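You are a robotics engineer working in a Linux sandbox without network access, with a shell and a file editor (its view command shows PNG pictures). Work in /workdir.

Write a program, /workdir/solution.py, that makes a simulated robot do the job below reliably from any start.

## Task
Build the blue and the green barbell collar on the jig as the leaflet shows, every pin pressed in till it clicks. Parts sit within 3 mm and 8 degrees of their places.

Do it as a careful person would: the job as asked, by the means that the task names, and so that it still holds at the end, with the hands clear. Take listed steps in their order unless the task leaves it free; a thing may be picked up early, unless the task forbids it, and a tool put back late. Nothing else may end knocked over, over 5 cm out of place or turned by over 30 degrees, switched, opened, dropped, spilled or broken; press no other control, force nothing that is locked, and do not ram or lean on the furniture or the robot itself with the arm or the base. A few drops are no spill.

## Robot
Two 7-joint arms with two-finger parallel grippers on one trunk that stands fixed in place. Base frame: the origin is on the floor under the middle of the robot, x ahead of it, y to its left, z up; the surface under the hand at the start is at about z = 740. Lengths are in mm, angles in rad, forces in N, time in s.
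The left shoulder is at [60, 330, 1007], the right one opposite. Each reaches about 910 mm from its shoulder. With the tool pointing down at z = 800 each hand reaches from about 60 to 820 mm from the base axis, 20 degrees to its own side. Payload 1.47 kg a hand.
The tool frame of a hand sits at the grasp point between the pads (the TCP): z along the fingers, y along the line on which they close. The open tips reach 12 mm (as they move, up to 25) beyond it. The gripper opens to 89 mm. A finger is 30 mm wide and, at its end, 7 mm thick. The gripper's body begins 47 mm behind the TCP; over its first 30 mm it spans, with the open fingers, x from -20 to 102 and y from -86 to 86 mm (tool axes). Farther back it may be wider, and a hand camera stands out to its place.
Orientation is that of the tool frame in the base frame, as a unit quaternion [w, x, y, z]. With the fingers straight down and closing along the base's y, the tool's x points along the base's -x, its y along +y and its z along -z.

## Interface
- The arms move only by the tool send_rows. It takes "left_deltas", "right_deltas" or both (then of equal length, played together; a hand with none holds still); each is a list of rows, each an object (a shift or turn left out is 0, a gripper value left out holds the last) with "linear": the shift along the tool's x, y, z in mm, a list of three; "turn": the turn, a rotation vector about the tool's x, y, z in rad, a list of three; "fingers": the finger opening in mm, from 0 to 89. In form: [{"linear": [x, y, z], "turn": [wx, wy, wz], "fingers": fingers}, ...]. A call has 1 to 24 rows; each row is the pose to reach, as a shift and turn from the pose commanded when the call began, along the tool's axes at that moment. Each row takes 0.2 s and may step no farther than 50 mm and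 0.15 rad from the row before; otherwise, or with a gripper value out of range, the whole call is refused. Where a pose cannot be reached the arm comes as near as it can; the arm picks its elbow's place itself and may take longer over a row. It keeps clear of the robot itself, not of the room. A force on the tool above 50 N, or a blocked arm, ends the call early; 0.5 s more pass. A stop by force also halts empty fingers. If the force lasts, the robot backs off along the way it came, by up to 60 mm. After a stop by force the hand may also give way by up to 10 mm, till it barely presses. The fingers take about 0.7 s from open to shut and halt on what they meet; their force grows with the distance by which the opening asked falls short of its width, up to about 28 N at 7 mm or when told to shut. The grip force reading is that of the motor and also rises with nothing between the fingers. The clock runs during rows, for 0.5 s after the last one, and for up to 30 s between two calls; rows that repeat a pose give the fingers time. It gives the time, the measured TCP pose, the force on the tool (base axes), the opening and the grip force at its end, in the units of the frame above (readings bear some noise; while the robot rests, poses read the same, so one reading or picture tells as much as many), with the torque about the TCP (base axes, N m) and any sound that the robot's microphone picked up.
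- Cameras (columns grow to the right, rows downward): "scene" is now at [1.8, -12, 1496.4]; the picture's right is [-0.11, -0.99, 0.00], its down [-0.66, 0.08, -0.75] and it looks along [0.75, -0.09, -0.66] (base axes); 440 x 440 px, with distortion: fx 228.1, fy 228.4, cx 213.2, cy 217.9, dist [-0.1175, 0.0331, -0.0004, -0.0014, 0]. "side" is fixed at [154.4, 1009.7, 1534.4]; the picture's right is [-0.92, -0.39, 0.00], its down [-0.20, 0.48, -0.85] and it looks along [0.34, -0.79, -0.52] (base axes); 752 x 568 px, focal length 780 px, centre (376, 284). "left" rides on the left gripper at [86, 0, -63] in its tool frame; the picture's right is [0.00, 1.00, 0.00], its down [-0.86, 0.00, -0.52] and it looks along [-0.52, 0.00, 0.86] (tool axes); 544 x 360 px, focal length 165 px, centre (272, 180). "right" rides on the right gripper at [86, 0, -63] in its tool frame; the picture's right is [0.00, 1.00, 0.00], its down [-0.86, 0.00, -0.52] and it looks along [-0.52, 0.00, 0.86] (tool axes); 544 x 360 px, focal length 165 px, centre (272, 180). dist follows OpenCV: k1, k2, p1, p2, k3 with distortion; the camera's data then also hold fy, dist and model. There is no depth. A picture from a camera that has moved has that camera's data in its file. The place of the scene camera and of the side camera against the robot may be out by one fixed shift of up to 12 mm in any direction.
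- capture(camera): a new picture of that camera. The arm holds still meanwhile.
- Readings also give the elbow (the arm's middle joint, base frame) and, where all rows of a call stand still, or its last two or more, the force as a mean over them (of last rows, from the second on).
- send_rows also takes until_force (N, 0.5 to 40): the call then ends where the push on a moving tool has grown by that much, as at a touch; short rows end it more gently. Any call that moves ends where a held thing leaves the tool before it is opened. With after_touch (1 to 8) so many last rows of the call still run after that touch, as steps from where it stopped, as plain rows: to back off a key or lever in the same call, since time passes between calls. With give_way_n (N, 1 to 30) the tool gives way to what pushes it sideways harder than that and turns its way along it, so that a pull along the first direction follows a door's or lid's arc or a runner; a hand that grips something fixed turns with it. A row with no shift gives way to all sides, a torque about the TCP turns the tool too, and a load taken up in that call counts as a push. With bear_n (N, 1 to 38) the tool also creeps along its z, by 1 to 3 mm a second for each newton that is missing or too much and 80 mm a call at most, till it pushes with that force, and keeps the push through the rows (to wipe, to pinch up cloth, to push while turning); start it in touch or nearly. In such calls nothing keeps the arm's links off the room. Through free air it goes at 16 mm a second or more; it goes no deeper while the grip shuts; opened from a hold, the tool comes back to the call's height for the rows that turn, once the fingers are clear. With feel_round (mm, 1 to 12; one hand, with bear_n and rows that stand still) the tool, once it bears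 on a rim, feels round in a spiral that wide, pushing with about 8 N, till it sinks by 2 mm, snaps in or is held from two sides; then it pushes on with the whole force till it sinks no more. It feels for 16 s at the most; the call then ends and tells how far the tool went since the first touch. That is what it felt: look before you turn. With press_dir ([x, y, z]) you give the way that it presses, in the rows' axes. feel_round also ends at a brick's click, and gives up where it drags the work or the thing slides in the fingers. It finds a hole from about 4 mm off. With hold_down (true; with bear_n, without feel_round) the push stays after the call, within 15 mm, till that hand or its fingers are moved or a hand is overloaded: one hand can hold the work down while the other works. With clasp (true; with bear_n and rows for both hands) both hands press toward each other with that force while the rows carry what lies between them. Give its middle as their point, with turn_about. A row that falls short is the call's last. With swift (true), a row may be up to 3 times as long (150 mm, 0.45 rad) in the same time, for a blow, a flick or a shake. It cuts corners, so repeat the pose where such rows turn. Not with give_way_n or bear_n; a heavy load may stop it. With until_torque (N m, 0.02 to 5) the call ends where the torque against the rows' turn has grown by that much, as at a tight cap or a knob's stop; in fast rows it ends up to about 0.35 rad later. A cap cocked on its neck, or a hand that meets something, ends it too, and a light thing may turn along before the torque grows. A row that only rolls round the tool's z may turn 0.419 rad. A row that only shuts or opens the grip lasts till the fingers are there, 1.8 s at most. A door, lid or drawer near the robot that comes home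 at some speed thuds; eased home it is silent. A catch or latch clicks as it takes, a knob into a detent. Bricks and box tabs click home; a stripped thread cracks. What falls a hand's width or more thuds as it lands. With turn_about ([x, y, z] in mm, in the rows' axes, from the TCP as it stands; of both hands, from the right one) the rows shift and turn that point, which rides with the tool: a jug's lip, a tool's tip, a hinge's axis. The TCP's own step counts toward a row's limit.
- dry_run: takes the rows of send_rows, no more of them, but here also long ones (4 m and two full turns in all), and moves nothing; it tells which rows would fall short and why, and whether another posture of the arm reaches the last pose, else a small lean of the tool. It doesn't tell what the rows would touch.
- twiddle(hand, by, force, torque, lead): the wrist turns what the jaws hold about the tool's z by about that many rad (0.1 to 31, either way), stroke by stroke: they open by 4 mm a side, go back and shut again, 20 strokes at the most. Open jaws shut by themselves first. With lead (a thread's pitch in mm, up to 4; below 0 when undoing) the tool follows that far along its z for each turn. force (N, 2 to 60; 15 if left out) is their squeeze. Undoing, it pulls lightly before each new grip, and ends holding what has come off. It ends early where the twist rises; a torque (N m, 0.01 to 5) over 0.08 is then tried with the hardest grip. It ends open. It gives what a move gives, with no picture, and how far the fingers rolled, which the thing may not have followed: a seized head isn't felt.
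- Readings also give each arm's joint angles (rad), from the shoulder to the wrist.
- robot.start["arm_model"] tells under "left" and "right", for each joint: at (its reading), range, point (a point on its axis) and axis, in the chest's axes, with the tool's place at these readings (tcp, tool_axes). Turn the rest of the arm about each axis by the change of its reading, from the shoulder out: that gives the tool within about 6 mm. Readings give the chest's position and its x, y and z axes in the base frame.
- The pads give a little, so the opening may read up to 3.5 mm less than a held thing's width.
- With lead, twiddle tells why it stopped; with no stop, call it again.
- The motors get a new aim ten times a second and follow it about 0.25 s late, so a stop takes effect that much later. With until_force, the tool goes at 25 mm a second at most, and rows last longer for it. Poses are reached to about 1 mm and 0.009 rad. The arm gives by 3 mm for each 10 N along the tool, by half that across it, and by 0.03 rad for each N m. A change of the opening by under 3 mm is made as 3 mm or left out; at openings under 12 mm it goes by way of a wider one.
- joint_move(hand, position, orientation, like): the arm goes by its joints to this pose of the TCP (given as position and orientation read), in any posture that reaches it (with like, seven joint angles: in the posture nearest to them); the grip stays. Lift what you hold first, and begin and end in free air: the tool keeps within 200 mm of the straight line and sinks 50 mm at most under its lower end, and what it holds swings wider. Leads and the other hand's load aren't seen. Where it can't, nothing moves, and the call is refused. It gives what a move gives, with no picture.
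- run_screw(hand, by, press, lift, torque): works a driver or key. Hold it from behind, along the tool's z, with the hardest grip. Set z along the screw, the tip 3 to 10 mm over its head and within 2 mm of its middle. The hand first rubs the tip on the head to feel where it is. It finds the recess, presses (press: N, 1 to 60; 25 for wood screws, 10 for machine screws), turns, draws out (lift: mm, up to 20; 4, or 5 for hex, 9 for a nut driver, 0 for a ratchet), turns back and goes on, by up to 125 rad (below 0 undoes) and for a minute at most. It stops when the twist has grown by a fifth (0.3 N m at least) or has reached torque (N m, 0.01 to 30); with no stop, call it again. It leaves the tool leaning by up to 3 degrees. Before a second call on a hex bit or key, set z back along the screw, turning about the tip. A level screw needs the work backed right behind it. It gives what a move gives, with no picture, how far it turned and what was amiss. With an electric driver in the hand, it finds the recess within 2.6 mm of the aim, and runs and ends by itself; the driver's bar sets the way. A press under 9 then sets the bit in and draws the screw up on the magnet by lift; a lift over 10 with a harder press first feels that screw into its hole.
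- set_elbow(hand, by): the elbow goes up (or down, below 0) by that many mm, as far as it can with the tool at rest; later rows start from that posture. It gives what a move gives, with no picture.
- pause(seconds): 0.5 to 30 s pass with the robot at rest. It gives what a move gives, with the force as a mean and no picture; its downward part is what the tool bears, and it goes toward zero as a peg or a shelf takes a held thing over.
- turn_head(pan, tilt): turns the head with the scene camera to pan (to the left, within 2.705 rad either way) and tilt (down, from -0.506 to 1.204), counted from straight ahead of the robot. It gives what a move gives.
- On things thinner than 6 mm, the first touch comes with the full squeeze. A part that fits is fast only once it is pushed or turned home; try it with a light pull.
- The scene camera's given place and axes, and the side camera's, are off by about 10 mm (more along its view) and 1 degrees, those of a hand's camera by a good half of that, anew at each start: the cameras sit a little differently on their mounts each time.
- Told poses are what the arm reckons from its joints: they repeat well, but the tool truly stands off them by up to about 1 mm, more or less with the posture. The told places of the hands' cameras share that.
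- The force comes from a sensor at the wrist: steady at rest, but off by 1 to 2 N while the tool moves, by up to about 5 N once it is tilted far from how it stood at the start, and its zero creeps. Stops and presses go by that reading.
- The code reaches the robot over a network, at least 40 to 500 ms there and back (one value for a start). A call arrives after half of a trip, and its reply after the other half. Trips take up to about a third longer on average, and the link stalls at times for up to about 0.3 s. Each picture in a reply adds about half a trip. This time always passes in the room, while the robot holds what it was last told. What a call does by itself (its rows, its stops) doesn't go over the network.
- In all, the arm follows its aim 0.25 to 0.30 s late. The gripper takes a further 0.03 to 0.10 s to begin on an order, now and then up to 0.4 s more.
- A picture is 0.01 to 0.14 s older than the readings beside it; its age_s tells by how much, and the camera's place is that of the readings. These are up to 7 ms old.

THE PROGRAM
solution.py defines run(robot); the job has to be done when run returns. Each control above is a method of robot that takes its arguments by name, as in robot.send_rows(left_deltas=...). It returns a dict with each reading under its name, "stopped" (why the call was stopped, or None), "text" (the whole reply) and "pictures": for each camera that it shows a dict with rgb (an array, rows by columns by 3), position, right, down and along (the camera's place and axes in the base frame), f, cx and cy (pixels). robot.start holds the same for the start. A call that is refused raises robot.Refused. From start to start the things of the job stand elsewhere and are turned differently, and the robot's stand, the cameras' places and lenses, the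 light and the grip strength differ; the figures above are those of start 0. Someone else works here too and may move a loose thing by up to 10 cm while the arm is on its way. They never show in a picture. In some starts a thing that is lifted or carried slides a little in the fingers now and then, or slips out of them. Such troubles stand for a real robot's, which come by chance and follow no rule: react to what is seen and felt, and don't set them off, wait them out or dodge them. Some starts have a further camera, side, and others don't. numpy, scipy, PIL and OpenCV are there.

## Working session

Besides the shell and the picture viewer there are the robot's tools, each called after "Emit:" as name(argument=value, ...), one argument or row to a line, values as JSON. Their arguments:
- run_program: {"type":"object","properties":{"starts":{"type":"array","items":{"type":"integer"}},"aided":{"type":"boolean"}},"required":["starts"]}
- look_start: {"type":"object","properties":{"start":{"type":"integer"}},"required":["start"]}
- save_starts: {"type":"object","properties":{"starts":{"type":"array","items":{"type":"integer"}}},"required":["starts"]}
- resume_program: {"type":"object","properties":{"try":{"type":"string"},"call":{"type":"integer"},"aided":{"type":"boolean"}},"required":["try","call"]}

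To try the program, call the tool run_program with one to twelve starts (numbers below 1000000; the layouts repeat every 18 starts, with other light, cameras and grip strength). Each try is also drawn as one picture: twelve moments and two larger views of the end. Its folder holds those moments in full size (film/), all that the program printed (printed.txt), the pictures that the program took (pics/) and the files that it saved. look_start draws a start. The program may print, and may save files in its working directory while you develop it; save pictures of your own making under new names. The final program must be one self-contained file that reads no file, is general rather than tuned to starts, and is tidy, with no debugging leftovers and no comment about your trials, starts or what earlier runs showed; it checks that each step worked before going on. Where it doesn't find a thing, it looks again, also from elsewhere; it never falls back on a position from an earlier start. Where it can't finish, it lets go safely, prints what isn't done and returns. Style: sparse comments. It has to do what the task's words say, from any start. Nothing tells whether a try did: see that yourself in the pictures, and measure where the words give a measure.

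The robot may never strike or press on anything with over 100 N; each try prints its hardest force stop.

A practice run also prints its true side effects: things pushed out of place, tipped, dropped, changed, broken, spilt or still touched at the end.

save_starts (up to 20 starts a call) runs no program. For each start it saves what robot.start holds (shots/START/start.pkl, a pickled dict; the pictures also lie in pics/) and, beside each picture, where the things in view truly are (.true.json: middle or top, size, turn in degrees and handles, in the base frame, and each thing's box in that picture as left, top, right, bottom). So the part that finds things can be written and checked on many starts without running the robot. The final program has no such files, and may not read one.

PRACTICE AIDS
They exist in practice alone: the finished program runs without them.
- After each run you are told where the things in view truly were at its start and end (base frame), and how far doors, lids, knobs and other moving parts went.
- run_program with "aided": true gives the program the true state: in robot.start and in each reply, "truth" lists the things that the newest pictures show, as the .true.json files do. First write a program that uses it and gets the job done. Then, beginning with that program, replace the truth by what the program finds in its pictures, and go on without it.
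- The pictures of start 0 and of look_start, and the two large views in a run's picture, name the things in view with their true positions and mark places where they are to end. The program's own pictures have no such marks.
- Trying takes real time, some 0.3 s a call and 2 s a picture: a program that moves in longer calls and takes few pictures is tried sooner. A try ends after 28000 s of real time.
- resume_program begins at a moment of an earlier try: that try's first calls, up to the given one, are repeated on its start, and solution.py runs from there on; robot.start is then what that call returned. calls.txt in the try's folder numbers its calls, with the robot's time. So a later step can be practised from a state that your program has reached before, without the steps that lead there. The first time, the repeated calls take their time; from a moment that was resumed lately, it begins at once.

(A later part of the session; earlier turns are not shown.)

```bash
cd /workdir && sed -n 291,560p src/i_job.py
```

```text
        relief, options = self.bench.relief(thing), []
        for arm, yaw, lean in itertools.product(self.arms, yaws, rad([0, 5, 10, 16])):
            tip = turn(lean * unit(np.cross(points[0] - arm.shoulder, Z))) @ turn(rad(yaw) * Z) @ DOWN
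            lift = np.minimum((15, 7), thing.solid.high[0]) @ abs(tip[2, :2])
            poses = [shift(point + lift * Z) @ tip @ shift(-fingertip(0) * Z) for point in points]
            if all(relief.above(moved(pose, BODY)) > 6 for pose in poses):
                here, there = arm.stances(poses[:1])
                cost = effort(arm, poses[0], high + 15) + shunned(arm, poses[0], self.failures) + 8 * lean
                options.append((cost + arm.waits + abs(there[5] - here[5]) / 5, arm, poses[0]))
        for cost, arm, pose in sorted(options, key=lambda option: option[0])[:8]:
            if cost < np.inf and self.can_reach(arm, [shift(high * Z) @ pose], [arm.gap, 0], high):
                self.travel(arm, shift(high * Z) @ pose, 0)
                arm.settle(shift(high * Z) @ pose, .6)
                return arm, pose
            self.failures.append((arm, pose))
        raise Setback('no arm reaches there')

    def press(self, task):
        """Pushes the started pin or pad home with the shut fingertips."""
        thing, goal = task.thing, task.true_to_base(task.goals[0])
        top = moved(goal, np.array([0, thing.kind == 'pad', thing.solid.high[2]]))
        high = moved(thing.pose, thing.solid.hull)[:, 2].max() - top[2] + 8
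        yaws = range(0, 360, 15) if thing.kind == 'pin' else bearing(goal[:3, 0]) + np.array([0, 180])
        arm, pose = self.fingertips_to([top], yaws, thing, high)
        clicks = self.link.clicks
        arm.feel(-(high + 6) * Z, 3)
        proud = (arm.pose - pose)[2, 3]
        LOG('touch', (arm.pose - pose)[:3, 3])
        there = proud > -4
        if there and (thing.kind == 'pin' or proud > 0):
            proud -= arm.press(proud + 3, 40 if thing.kind == 'pin' or proud > 1.5 else 12)
        arm.move(shift(30 * Z) @ arm.pose)
        thing.pose = shift(max(proud, 0) * Z) @ goal
        LOG('pressed', proud, self.link.clicks - clicks)
        if not there or thing.kind == 'pad' and not self.pad_shows(arm, task):
            self.bench.fitted.remove(thing)
            self.last, task.thing = top, None
            self.drops.append(top)
            raise Setback(f'the {thing.kind} is not where it was put')
        task.done = self.link.clicks > clicks or thing.kind == 'pad' and proud < 1.5
        if not task.done:
            raise Setback('it does not go home')

    def pad_shows(self, arm, task):
        """Whether the pad covers the jaw's inside, as seen from across the collar."""
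        target = moved(task.goals[0], np.array([0, -48, TOP]))
        yaw = arm.sign * (np.degrees(stance_of(arm.pose)[5]) - bearing(target - arm.shoulder))
        views = self.look_at(arm, target, 110, yaw, 0)
        if not views:
            raise Setback('the pad cannot be seen')
        self.bench.anchor(views[0], [])
        wall = views[0].sample(task.thing, self.bench.things, task.base.colour)
        LOG('pad shows', wall.mean(), len(wall), SHOW(views[0], [task.thing], 'pad'))
        return wall.sum() < .7 * len(wall)

    def survey_collar(self, tasks):
        """Fits a collar's jaws and lever to two views of it. Returns how far each stands from its place."""
        bench, centre = self.bench, tasks[0].goals[0][:3, 3] + 30 * Z
        arm = self.nearest_arm(centre)
        views = [view for yaw in (60, 160) for view in self.look_at(arm, centre, 135, yaw, 0)]
        for view in views:
            bench.anchor(view, [])
        offs = []
        for task in tasks:
            thing = task.thing
            if task.kind == 'lever' and self.is_pinned(tasks):
                bench.choose_pose(thing, [swung(task.goals[0], degrees) for degrees in range(0, 151, 3)], views)
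            share, _ = fit_pose(thing, views, bench.things, (6, 4, 3, 2, 2), (2, 2, 1, .01, .01, .1))
            offs.append(thing.offset(task.goals[0]) if share > .5 else np.inf)
            LOG('collar', task.name, share, offs[-1], thing.middle - moved(task.goals[0], thing.solid.middle), np.degrees(turn_of(inv(task.goals[0]) @ thing.pose)))
        LOG(SHOW(views[0], [task.thing for task in tasks] + bench.fitted, 'collar'))
        return offs

    def close_lever(self, task):
        """Swings a pinned lever back by its handle, onto its post or at least towards it."""
        out = np.r_[unit(HANDLE[3] - HANDLE[2]), 0]
        spot, goal = np.r_[HANDLE[2], 9] + 13 * out + 15.5 * np.cross(Z, out), task.goals[0]
        goal = swung(goal, max(0, bearing((inv(goal) @ task.thing.pose)[:3, 0]) - 25))
        start, end = moved(task.thing.pose, spot + 6 * np.cross(Z, out)), moved(goal, spot)
        arm, pose = self.fingertips_to([start, end], bearing(goal[:3, :3] @ out) + np.array([0, 180]), task.thing, 22)
        if arm.feel(-22 * Z, 3) > 4:
            raise Setback('the fingers met something beside the lever')
        way = (end - start + (pose - arm.pose)[:3, 3]) * (1, 1, 0)
        left = arm.feel(way, 3, 1.5)
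        LOG('close lever', way, left)
        arm.move(shift(-5 * unit(way)) @ arm.pose, stride=1, rest=1)
        arm.move(shift(45 * Z) @ arm.pose, stride=10)

    def check_seats(self):
        """Looks at the parts that sit on the jig without pins; one that has been knocked has to be fitted anew."""
        self.shaken = False
        for collar in self.collars:
            tasks = [task for task in collar if task.done]
            if not tasks or self.is_pinned(collar):
                continue
            for task, off in zip(tasks, self.survey_collar(tasks)):
                if off == np.inf or not task.is_met_by(task.thing, 1):
                    self.bench.fitted.remove(task.thing)
                    self.bench.hints[task.colour].append(task.thing.middle)
                    task.thing, task.done = None, False

    def finish(self):
        """Checks both collars; a lever that has swung out on its pin is closed."""
        for tasks in self.collars:
            offs = self.survey_collar(tasks)
            for _ in range(7):
                if 3.3 < offs[-1] < np.inf:
                    try:
                        self.close_lever(tasks[-1])
                    except Setback:
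                        self.recover()
                    offs = self.survey_collar(tasks)
            for task, off in zip(tasks, offs):
                task.done = off < 6
        if not all(task.done for task in self.tasks):
            raise Deadlock('not every part is seen in its place')

    def recover(self):
        """Gets the hands clear, and looks for a thing that has slipped from the fingers."""
        for arm in self.arms:
            lost = None if arm.holds else arm.load
            if lost:
                LOG('LOST', arm.load.kind, arm.pose[:3, 3], arm.gap, SHOW(arm.look(), [arm.load], 'lost'))
                self.last, arm.load, self.shaken = arm.pose[:3, 3], None, True
                self.drops += [self.last] * (lost.kind == 'pin')
            if arm.pose[2, 3] < self.bench.table + 110:
                with contextlib.suppress(Setback):
                    arm.feel(35 * Z, 15)
            if lost:
                self.search(self.task, 0)
            if lost and lost.colour in KINDS:
                self.nearest_part(self.task, lambda place: True)

    def choose(self, planner, misses):
        """The best plan that the arm can follow, or a sweep if that serves better."""
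        task, thing = planner.task, planner.thing
        for _ in range(16):
            plan = planner.plan(misses)
            hardship = 9 + 14 * turns_needed(thing.kind, -thing.pose[2, :3]) + 8 * (thing.colour in KINDS)
            sweep = planner.sweep() if plan is None or plan.cost > hardship else None
            if sweep and (plan is None or sweep.cost + hardship - 9 < plan.cost):
                plan, tools = sweep, [sweep.tool, shift(sweep.way) @ sweep.tool]
            elif plan:
                tools = [thing.pose @ plan.grip.tool, shift(task.proud * plan.final * Z) @ plan.goal @ plan.grip.tool]
            else:
                break
            arm, above = plan.arm, [shift(40 * Z) @ tool for tool in tools]
            if not self.can_reach(arm, above[:1], [arm.gap], 40):
                self.failures.append((arm, tools[0]))
            elif not self.can_reach(arm, above, [arm.gap], 40):
                self.failures.append((arm, tools[0] if plan is sweep else plan.goal @ plan.grip.tool))
            else:
                return plan
        self.tries += [thing.middle] * 2
        raise Setback('no grip reaches its part')

    def fetch(self, task, thing, misses):
        """Takes the thing up, or else pushes it to where it can be taken."""
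        self.last, self.misses, self.looks, self.planner = thing.middle, misses, [], None
        self.tries.append(thing.middle)
        if not task.base and task.is_met_by(thing):
            self.bench.loose.remove(thing)
            self.accept(task, thing)
            return
        self.planner = Planner(self.bench, self.arms, task, thing, self.failures)
        plan = self.choose(self.planner, misses)
        if isinstance(plan, Sweep):
            LOG('SWEEP', plan.arm.side, plan.cost, plan.way, 'lean', np.degrees(np.arccos(-plan.tool[2, 2])))
            self.sweep(plan, thing)
        else:
            LOG('PLAN', task.name, plan.arm.side, plan.cost, plan.final, 'opening', plan.opening, 'lean', np.degrees(np.arccos(-(thing.pose @ plan.grip.tool)[2, 2])), np.degrees(np.arccos(-(plan.goal @ plan.grip.tool)[2, 2])))
            self.pick(plan, thing)

    def deliver(self, arm, task):
        """Takes the held part to its goal, or else to a place where it can be gripped anew."""
        plan = self.planner.deliver(arm, self.misses)
        if plan is None:
            raise Deadlock('there is no place for its part')
        LOG('deliver', arm.side, plan.cost, plan.final, plan.taking and 'HAND', plan.goal[:3, 3])
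        try:
            if plan.taking:
                self.hand_over(arm, plan)
            elif not plan.final:
                self.put_down(arm, plan.goal)
            elif task.base:
                self.start(arm, task, plan.goal)
            else:
                self.seat(arm, task, plan.goal)
        except OutOfReach:
            self.failures.append((arm, plan.goal @ plan.grip.tool))
        except Setback:
            self.misses += plan.final
            raise

    def step(self, task, clearing=False):
        """One step towards fitting the task's part, or towards clearing such parts from on and behind the jig."""
        if task is not self.task:
            self.task, self.last, self.failures, self.tries = task, None, [], []
        carrier = [arm for arm in self.arms if arm.load]
        try:
            if task.thing:
                self.press(task)
            elif carrier:
                self.deliver(carrier[0], task)
            elif self.misses > 1 and not clearing:
                self.misses = 0
                self.check_seats()
                self.bench.hints[task.colour].append(moved(task.goals[0], SOLIDS[task.kind].middle))
            elif self.shaken:
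                self.check_seats()
            elif not clearing:
                self.fetch(task, self.find(task), 0)
            elif thing := self.nearest_part(task, lambda place: self.bench.gets_built_in(place) and count_near(place, self.tries, 8) < 8):
                self.fetch(task, thing, np.inf)
            else:
                return False
        except (Setback, ValueError) as setback:  # a fit that finds nothing to go by ends in a ValueError
            LOG('SETBACK', setback, traceback.format_exc() * isinstance(setback, ValueError))
            self.recover()
        return True

    def carry_out(self, tasks):
        while task := next((task for task in tasks if not task.done), None):
            task.steps += 1
            if task.steps > 45:
                raise Deadlock('it went wrong too often')
            self.step(task)

    def build(self):
        self.prepare()
        self.tasks = list_tasks(self.bench.jig)
        parts, first_pin = self.tasks[:8], self.tasks[8]
        for count in range(30):  # once the collars stand, the hand has no room behind them
            if count > 24 and not any(arm.load for arm in self.arms) or not self.step(first_pin, clearing=True):
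                break
        self.carry_out(parts)
        self.check_seats()
        self.carry_out(parts)
        self.search(first_pin, 1)
        self.carry_out(self.tasks)
        self.finish()

    def withdraw(self):
        """Sets down whatever is still held, and takes both hands clear."""
        for arm in self.arms if self.bench else []:
            with contextlib.suppress(Setback):
                plan = arm.holds and self.planner.deliver(arm, np.inf, alone=True)
                if plan:
                    self.put_down(arm, plan.goal)
            with contextlib.suppress(Setback):
                if arm.holds:
                    arm.feel((self.bench.table - arm.pose[2, 3]) * Z, 3)
                    self.release(arm)
            with contextlib.suppress(Setback):
                self.park(arm)


def run(robot):
    builder = Builder(robot)
    try:
        builder.build()
    except (Setback, Deadlock) as trouble:
        LOG(traceback.format_exc())
        left = ', '.join(task.name for task in builder.tasks if not task.done) or 'the check of both collars'
        print(f'Stopped: {trouble}. Not done: {left if builder.tasks else "everything"}.')
    builder.withdraw()
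```

```bash
cd /workdir && cat dev/ed.py && python -c "import black" 2>&1 | tail -1; grep -v "LOG(" src/*.py | sed 's/^src\/[a-z_]*\.py://' | awk '{l=length($0)} l>120{a++} l>125{b++} l>130{c++} END{print a,b,c}'; grep -n "" src/*.py | grep -v "LOG(" | awk -F: '{s=$0; sub(/^[^:]*:[0-9]*:/,"",s); if (length(s)>120) print substr($1,5,1) ":" $2 ":" s}'
```

```text
def sub(f,a,b,n=1):
    f='/workdir/src/'+f.replace('.py','')+'.py' if '/' not in f else f
    s=open(f).read(); assert s.count(a)>=1,(f,a); assert n!=1 or s.count(a)==1,('many',f,a); open(f,'w').write(s.replace(a,b))
ModuleNotFoundError: No module named 'black'
61 26 13
c:81:        return self.cover([thing for thing in things if thing not in bases], margin) | cv2.dilate(edges, round_kernel(2))
c:111:        keep = keep[(self.gripper_mask()[indices(pixels[keep])] == 0) | (moved(inv(self.tool), points[keep])[:, 0] > 18)]
c:169:            maps['steel'] = plain * (cv2.GaussianBlur(abs(light - level), (0, 0), 1) / (level + 30) / .06 - .4).clip(0, 1)
c:176:        bare, speckle = on & (self.material('grey') > .5) & (self.gripper_mask() == 0), np.indices(on.shape).sum(0) % 2 * 255
c:329:            grounds[spot[2]] = [cue.ground(view, square(spot, (slack + limit + .5) * cell, cell)) for view, cue in pairs]
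d:85:        slope = np.arctan2(line[2], line @ out) - np.arccos(np.clip((norm(line) ** 2 + 34600) / (702 * norm(line)), -1, 1))
d:100:        return max(0, stretch - 610) / 25 + max(0, 300 - stretch) / 40 + 2 * max(0, abs(roll) - 2.4) + 8 * max(0, .6 - bend)
d:153:            if 'out of reach' in reply['text'] and max(norm(miss[:3, 3]), 60 * norm(turn_of(miss))) > (2 if options else 12):
e:24:    """Roughly how far points in the tool's frame are from the fingers with this opening, or from near the hand's body."""
e:83:            level = max(step[2] + 10 - min(self.above(cloud), cloud[:, 2].min() - floor) for step, cloud in zip(steps, clouds))
f:85:        worth = [view.sees(ring, view.cover([self.leaflet] if self.leaflet else [], 0)) ** 2 / norm(spot - view.camera[:3, 3]) for view in views]
f:110:                scores.append((1.25 * support(seen, [view], self.things)[0] * (dark.sum() / (len(dark) + 1)) ** 2, len(dark)))
f:120:        """Tries parts in these (kind, pose)s at any yaw near the spot, and fits the likeliest. Returns worth and part."""
f:163:            density = cv2.GaussianBlur(scatter((cells - centre)[:, :2] / cell, mass, len(steps) // 2 + 2), (0, 0), 12 / cell)
f:174:        """The part that has about this middle in these close views, flat on any of its sides or leaning on something."""
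f:176:        resting = [(kind, shift(level * Z) @ rest) for level in self.relief().levels(middle, 15) for rest in RESTS[kind]]
f:181:                leaning = [(kind, shift(middle - 3 * Z) @ turn(swing(down, -Z)) @ shift(-solid.middle)) for down in directions(count)]
f:221:        """Tries a pin near the spot with its low end on these levels, at these slopes and any yaw. Returns worth and pin."""
f:240:        """The likeliest pin near the spot in these close views, and its worth: lying, standing on its head or leaning."""
f:255:            hidden = view.cover([other for other in self.things[1:] if other is not thing and other.middle[2] > thing.middle[2] - 8], 0)
f:256:            if norm(thing.middle - view.camera[:3, 3]) < 300 and view.sees(moved(thing.pose, thing.solid.skin[::9]), hidden) > .6:
f:267:        return adjust(put, (1.5, 1.5, 1), [(view, thing) for thing in [self.jig] + near], self.things + load, (4, 3, 2, 2))
g:26:            (0, 7, -7, 14, -14, 21, -21), ((23.5, 0), (23.5, 8), (23.5, 15), (23.5, 21), (14, 15), (14, 28), (14, 38)), (1, -1)):
g:32:            yield from pinches(out * (inner + RIM) / 2 - along * (first + last) / 2 + low * Z, along, RIM - inner, rad(lean),
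g:48:            yield from pinches(np.r_[EYE, low] + out * (-4 - first if way > 0 else last - 4), way * out, 17, rad(lean), 3 + lean / 10)
g:80:    for lean, way in [(lean, 1) for lean in (0, 10, 20, 24, 28, 32, 42, 47, 52)] + [(lean, -1) for lean in (0, 10, 20, 30, 40)]:
g:84:            grips += pinches(corner, way * X, 11.8, rad(lean), min(abs(lean - 24), abs(lean - 47) + 8, 16) / 8 + (farther < 0))
g:143:        return thing.offset(self.goals[0]) < 7 + slack and norm(moved(thing.pose, eye) - moved(self.goals[0], eye)) < 2.3 + slack
g:167:        for kind, hole, level in (('lever', EYE, 38.8), ('catch jaw', KNUCKLES[0], TOP), ('lever jaw', KNUCKLES[1], TOP)):
g:169:            pins.append(Task(f'pin of the {colour} {kind}', 'pin', 'steel', goals, 39, proud=14, base=parts[colour, kind]))
g:173:            pads.append(Task(f'pad of the {colour} {kind}', 'pad', 'black', goals, 46, -.7 * goal[:3, 1], 20, parts[colour, kind]))
g:186:    return sum(8 * np.exp(-(norm((tool - pose)[:3] * (30, 30, 30, 1)) / 18) ** 2) for who, pose in failures if who is arm)
g:212:                    + min(CROWDING[self.around.room(tool, opening)], CROWDING[self.firm.room(tool, opening)] + 4), opening)
g:222:        """Frames on the table with room all round, from which the upright thing can go on to its goal, with their costs."""
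g:227:            free = min(room[self.without.cells(spot)], bench.inset(spot) - 5, *[norm(spot - hint) - 25 for hint in bench.hints['steel']])
g:229:                cost = max(0, solid.radius + 50 - free) / 10 + norm(spot - self.thing.middle) / 200 + abs(spot[0] - 520) / 150
g:231:        onward = sorted(((grip.cost + min(cost for cost, _, _ in fittings), arm, grip) for arm, grip, fittings in self.choices
g:239:                    more = min([extra + self.put_cost(arm, grip, place @ upright) for extra, arm, grip in onward] + [12])
g:246:        rests = [(16 * turns_needed(kind, -pose[2, :3]), pose) for pose in RESTS[kind] if (pose @ grip.tool)[2, 2] < -.45]
g:268:                    onward = min([cost for cost, _, _ in fittings] + [8 + 12 * turns]) + shunned(other, taking.tool, self.failures)
g:276:            up, across = -unit(taking.tool[:3, 2] + grip.tool[:3, 2]), arm.sign * unit(taking.tool[:3, 2] - grip.tool[:3, 2])
g:308:            plans += self.plans(0, 0, arm, grip, self.stagings(arm, grip, 10) + ([] if alone else self.handovers(arm, grip)))
g:344:            start = frame(axes, centre + aside * axes[:, 0] + way * (rear @ way - lead)) @ turn(edgewise * np.pi / 2 * Z)
g:349:            costs = (lengths * (1 + astray.sum() / 6 + edgewise) / 130 + 6 / (margin + .1) + remote / 20 + 3 * (remote > 0)
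g:350:                     + (90 - inset).clip(0) / 30 + abs(aside) / 14 + 2 * edgewise + 8 * (remote > max(0, remote[0] - 12)))
g:351:            costs[(margin < 2.5) | (np.minimum.accumulate(room[cells(trail)]) < 2) | (lengths < 36) | (abs(aside) >= half)
h:79:            pose = gaze(target, distance + farther, rad(bearing(target - arm.shoulder) + arm.sign * (yaw + swerve)), rad(pitch + tilt))
h:99:            found = [match([view], [EdgeCue()], SOLIDS['jig'], stances, np.array([600, -50]), 250, 4)[0] for view in views]
h:192:                worth, pin = bench.identify_pin(views, spot, count == 0 and (doubt > .06 or count_near(spot, self.drops, 250)))
h:203:            worth, thing = bench.identify_fallen(views, middle, task.kind, task.colour) if norm((middle - spot)[:2]) < 30 else (.3, None)
h:216:            views = [view for yaw in (50, 180, 300) for view in self.look_at(arm, np.r_[self.last[:2], bench.table], 230, yaw, 0)]
h:218:            stops = [(x, y, distance, yaw + 120 * (round_ > 1), pitch) for x, y, distance, yaw, pitch in TABLE_VIEWS + JIG_VIEWS[1:4]]
h:225:            bench.hints[task.colour] = bench.clumps(views, task.colour, self.last if nearby else bench.spot(0, 0), 440 - 200 * nearby, 4 if task.kind == 'pad' else 5)
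h:237:            things = [thing for thing in self.bench.loose if (thing.kind, thing.colour) == (task.kind, task.colour) and wanted(thing.middle)]
h:252:            if thing := self.nearest_part(task, lambda place: count_near(place, self.tries, 8) < 3 + 3 * round_, .04 * round_):
i:7:          'pad': sorted(lattice((0, 1.8, -1.8, 3.6, -3.6), (0, 1, -1)), key=lambda offset: norm(offset * (1, 1.5)))[:11]}
i:97:        relief, fingers = Relief(self.bench.ground(), self.bench.fitted), moved(arm.pose, finger_points(arm.gap)) + 2 * Z
i:132:            spread, good, slides = (2, .7, 1.5, .02, .05, .04), .75, lattice((0, 4, -4), [0], (0, 4), [0], (0, .15, -.15), [0])
i:134:            spread, good, slides = (1, .5, 1, .01, .02, .01), .55, np.outer((0, 3, -3, 6, -6), np.r_[arm.held[:3, 2], 0 * Z])
i:279:        self.travel(arm, shift(task.aside + task.hover * Z) @ goal @ inv(arm.held), rest=2, sink=task.hover - task.proud)
i:503:            elif thing := self.nearest_part(task, lambda place: self.bench.gets_built_in(place) and count_near(place, self.tries, 8) < 8):
```

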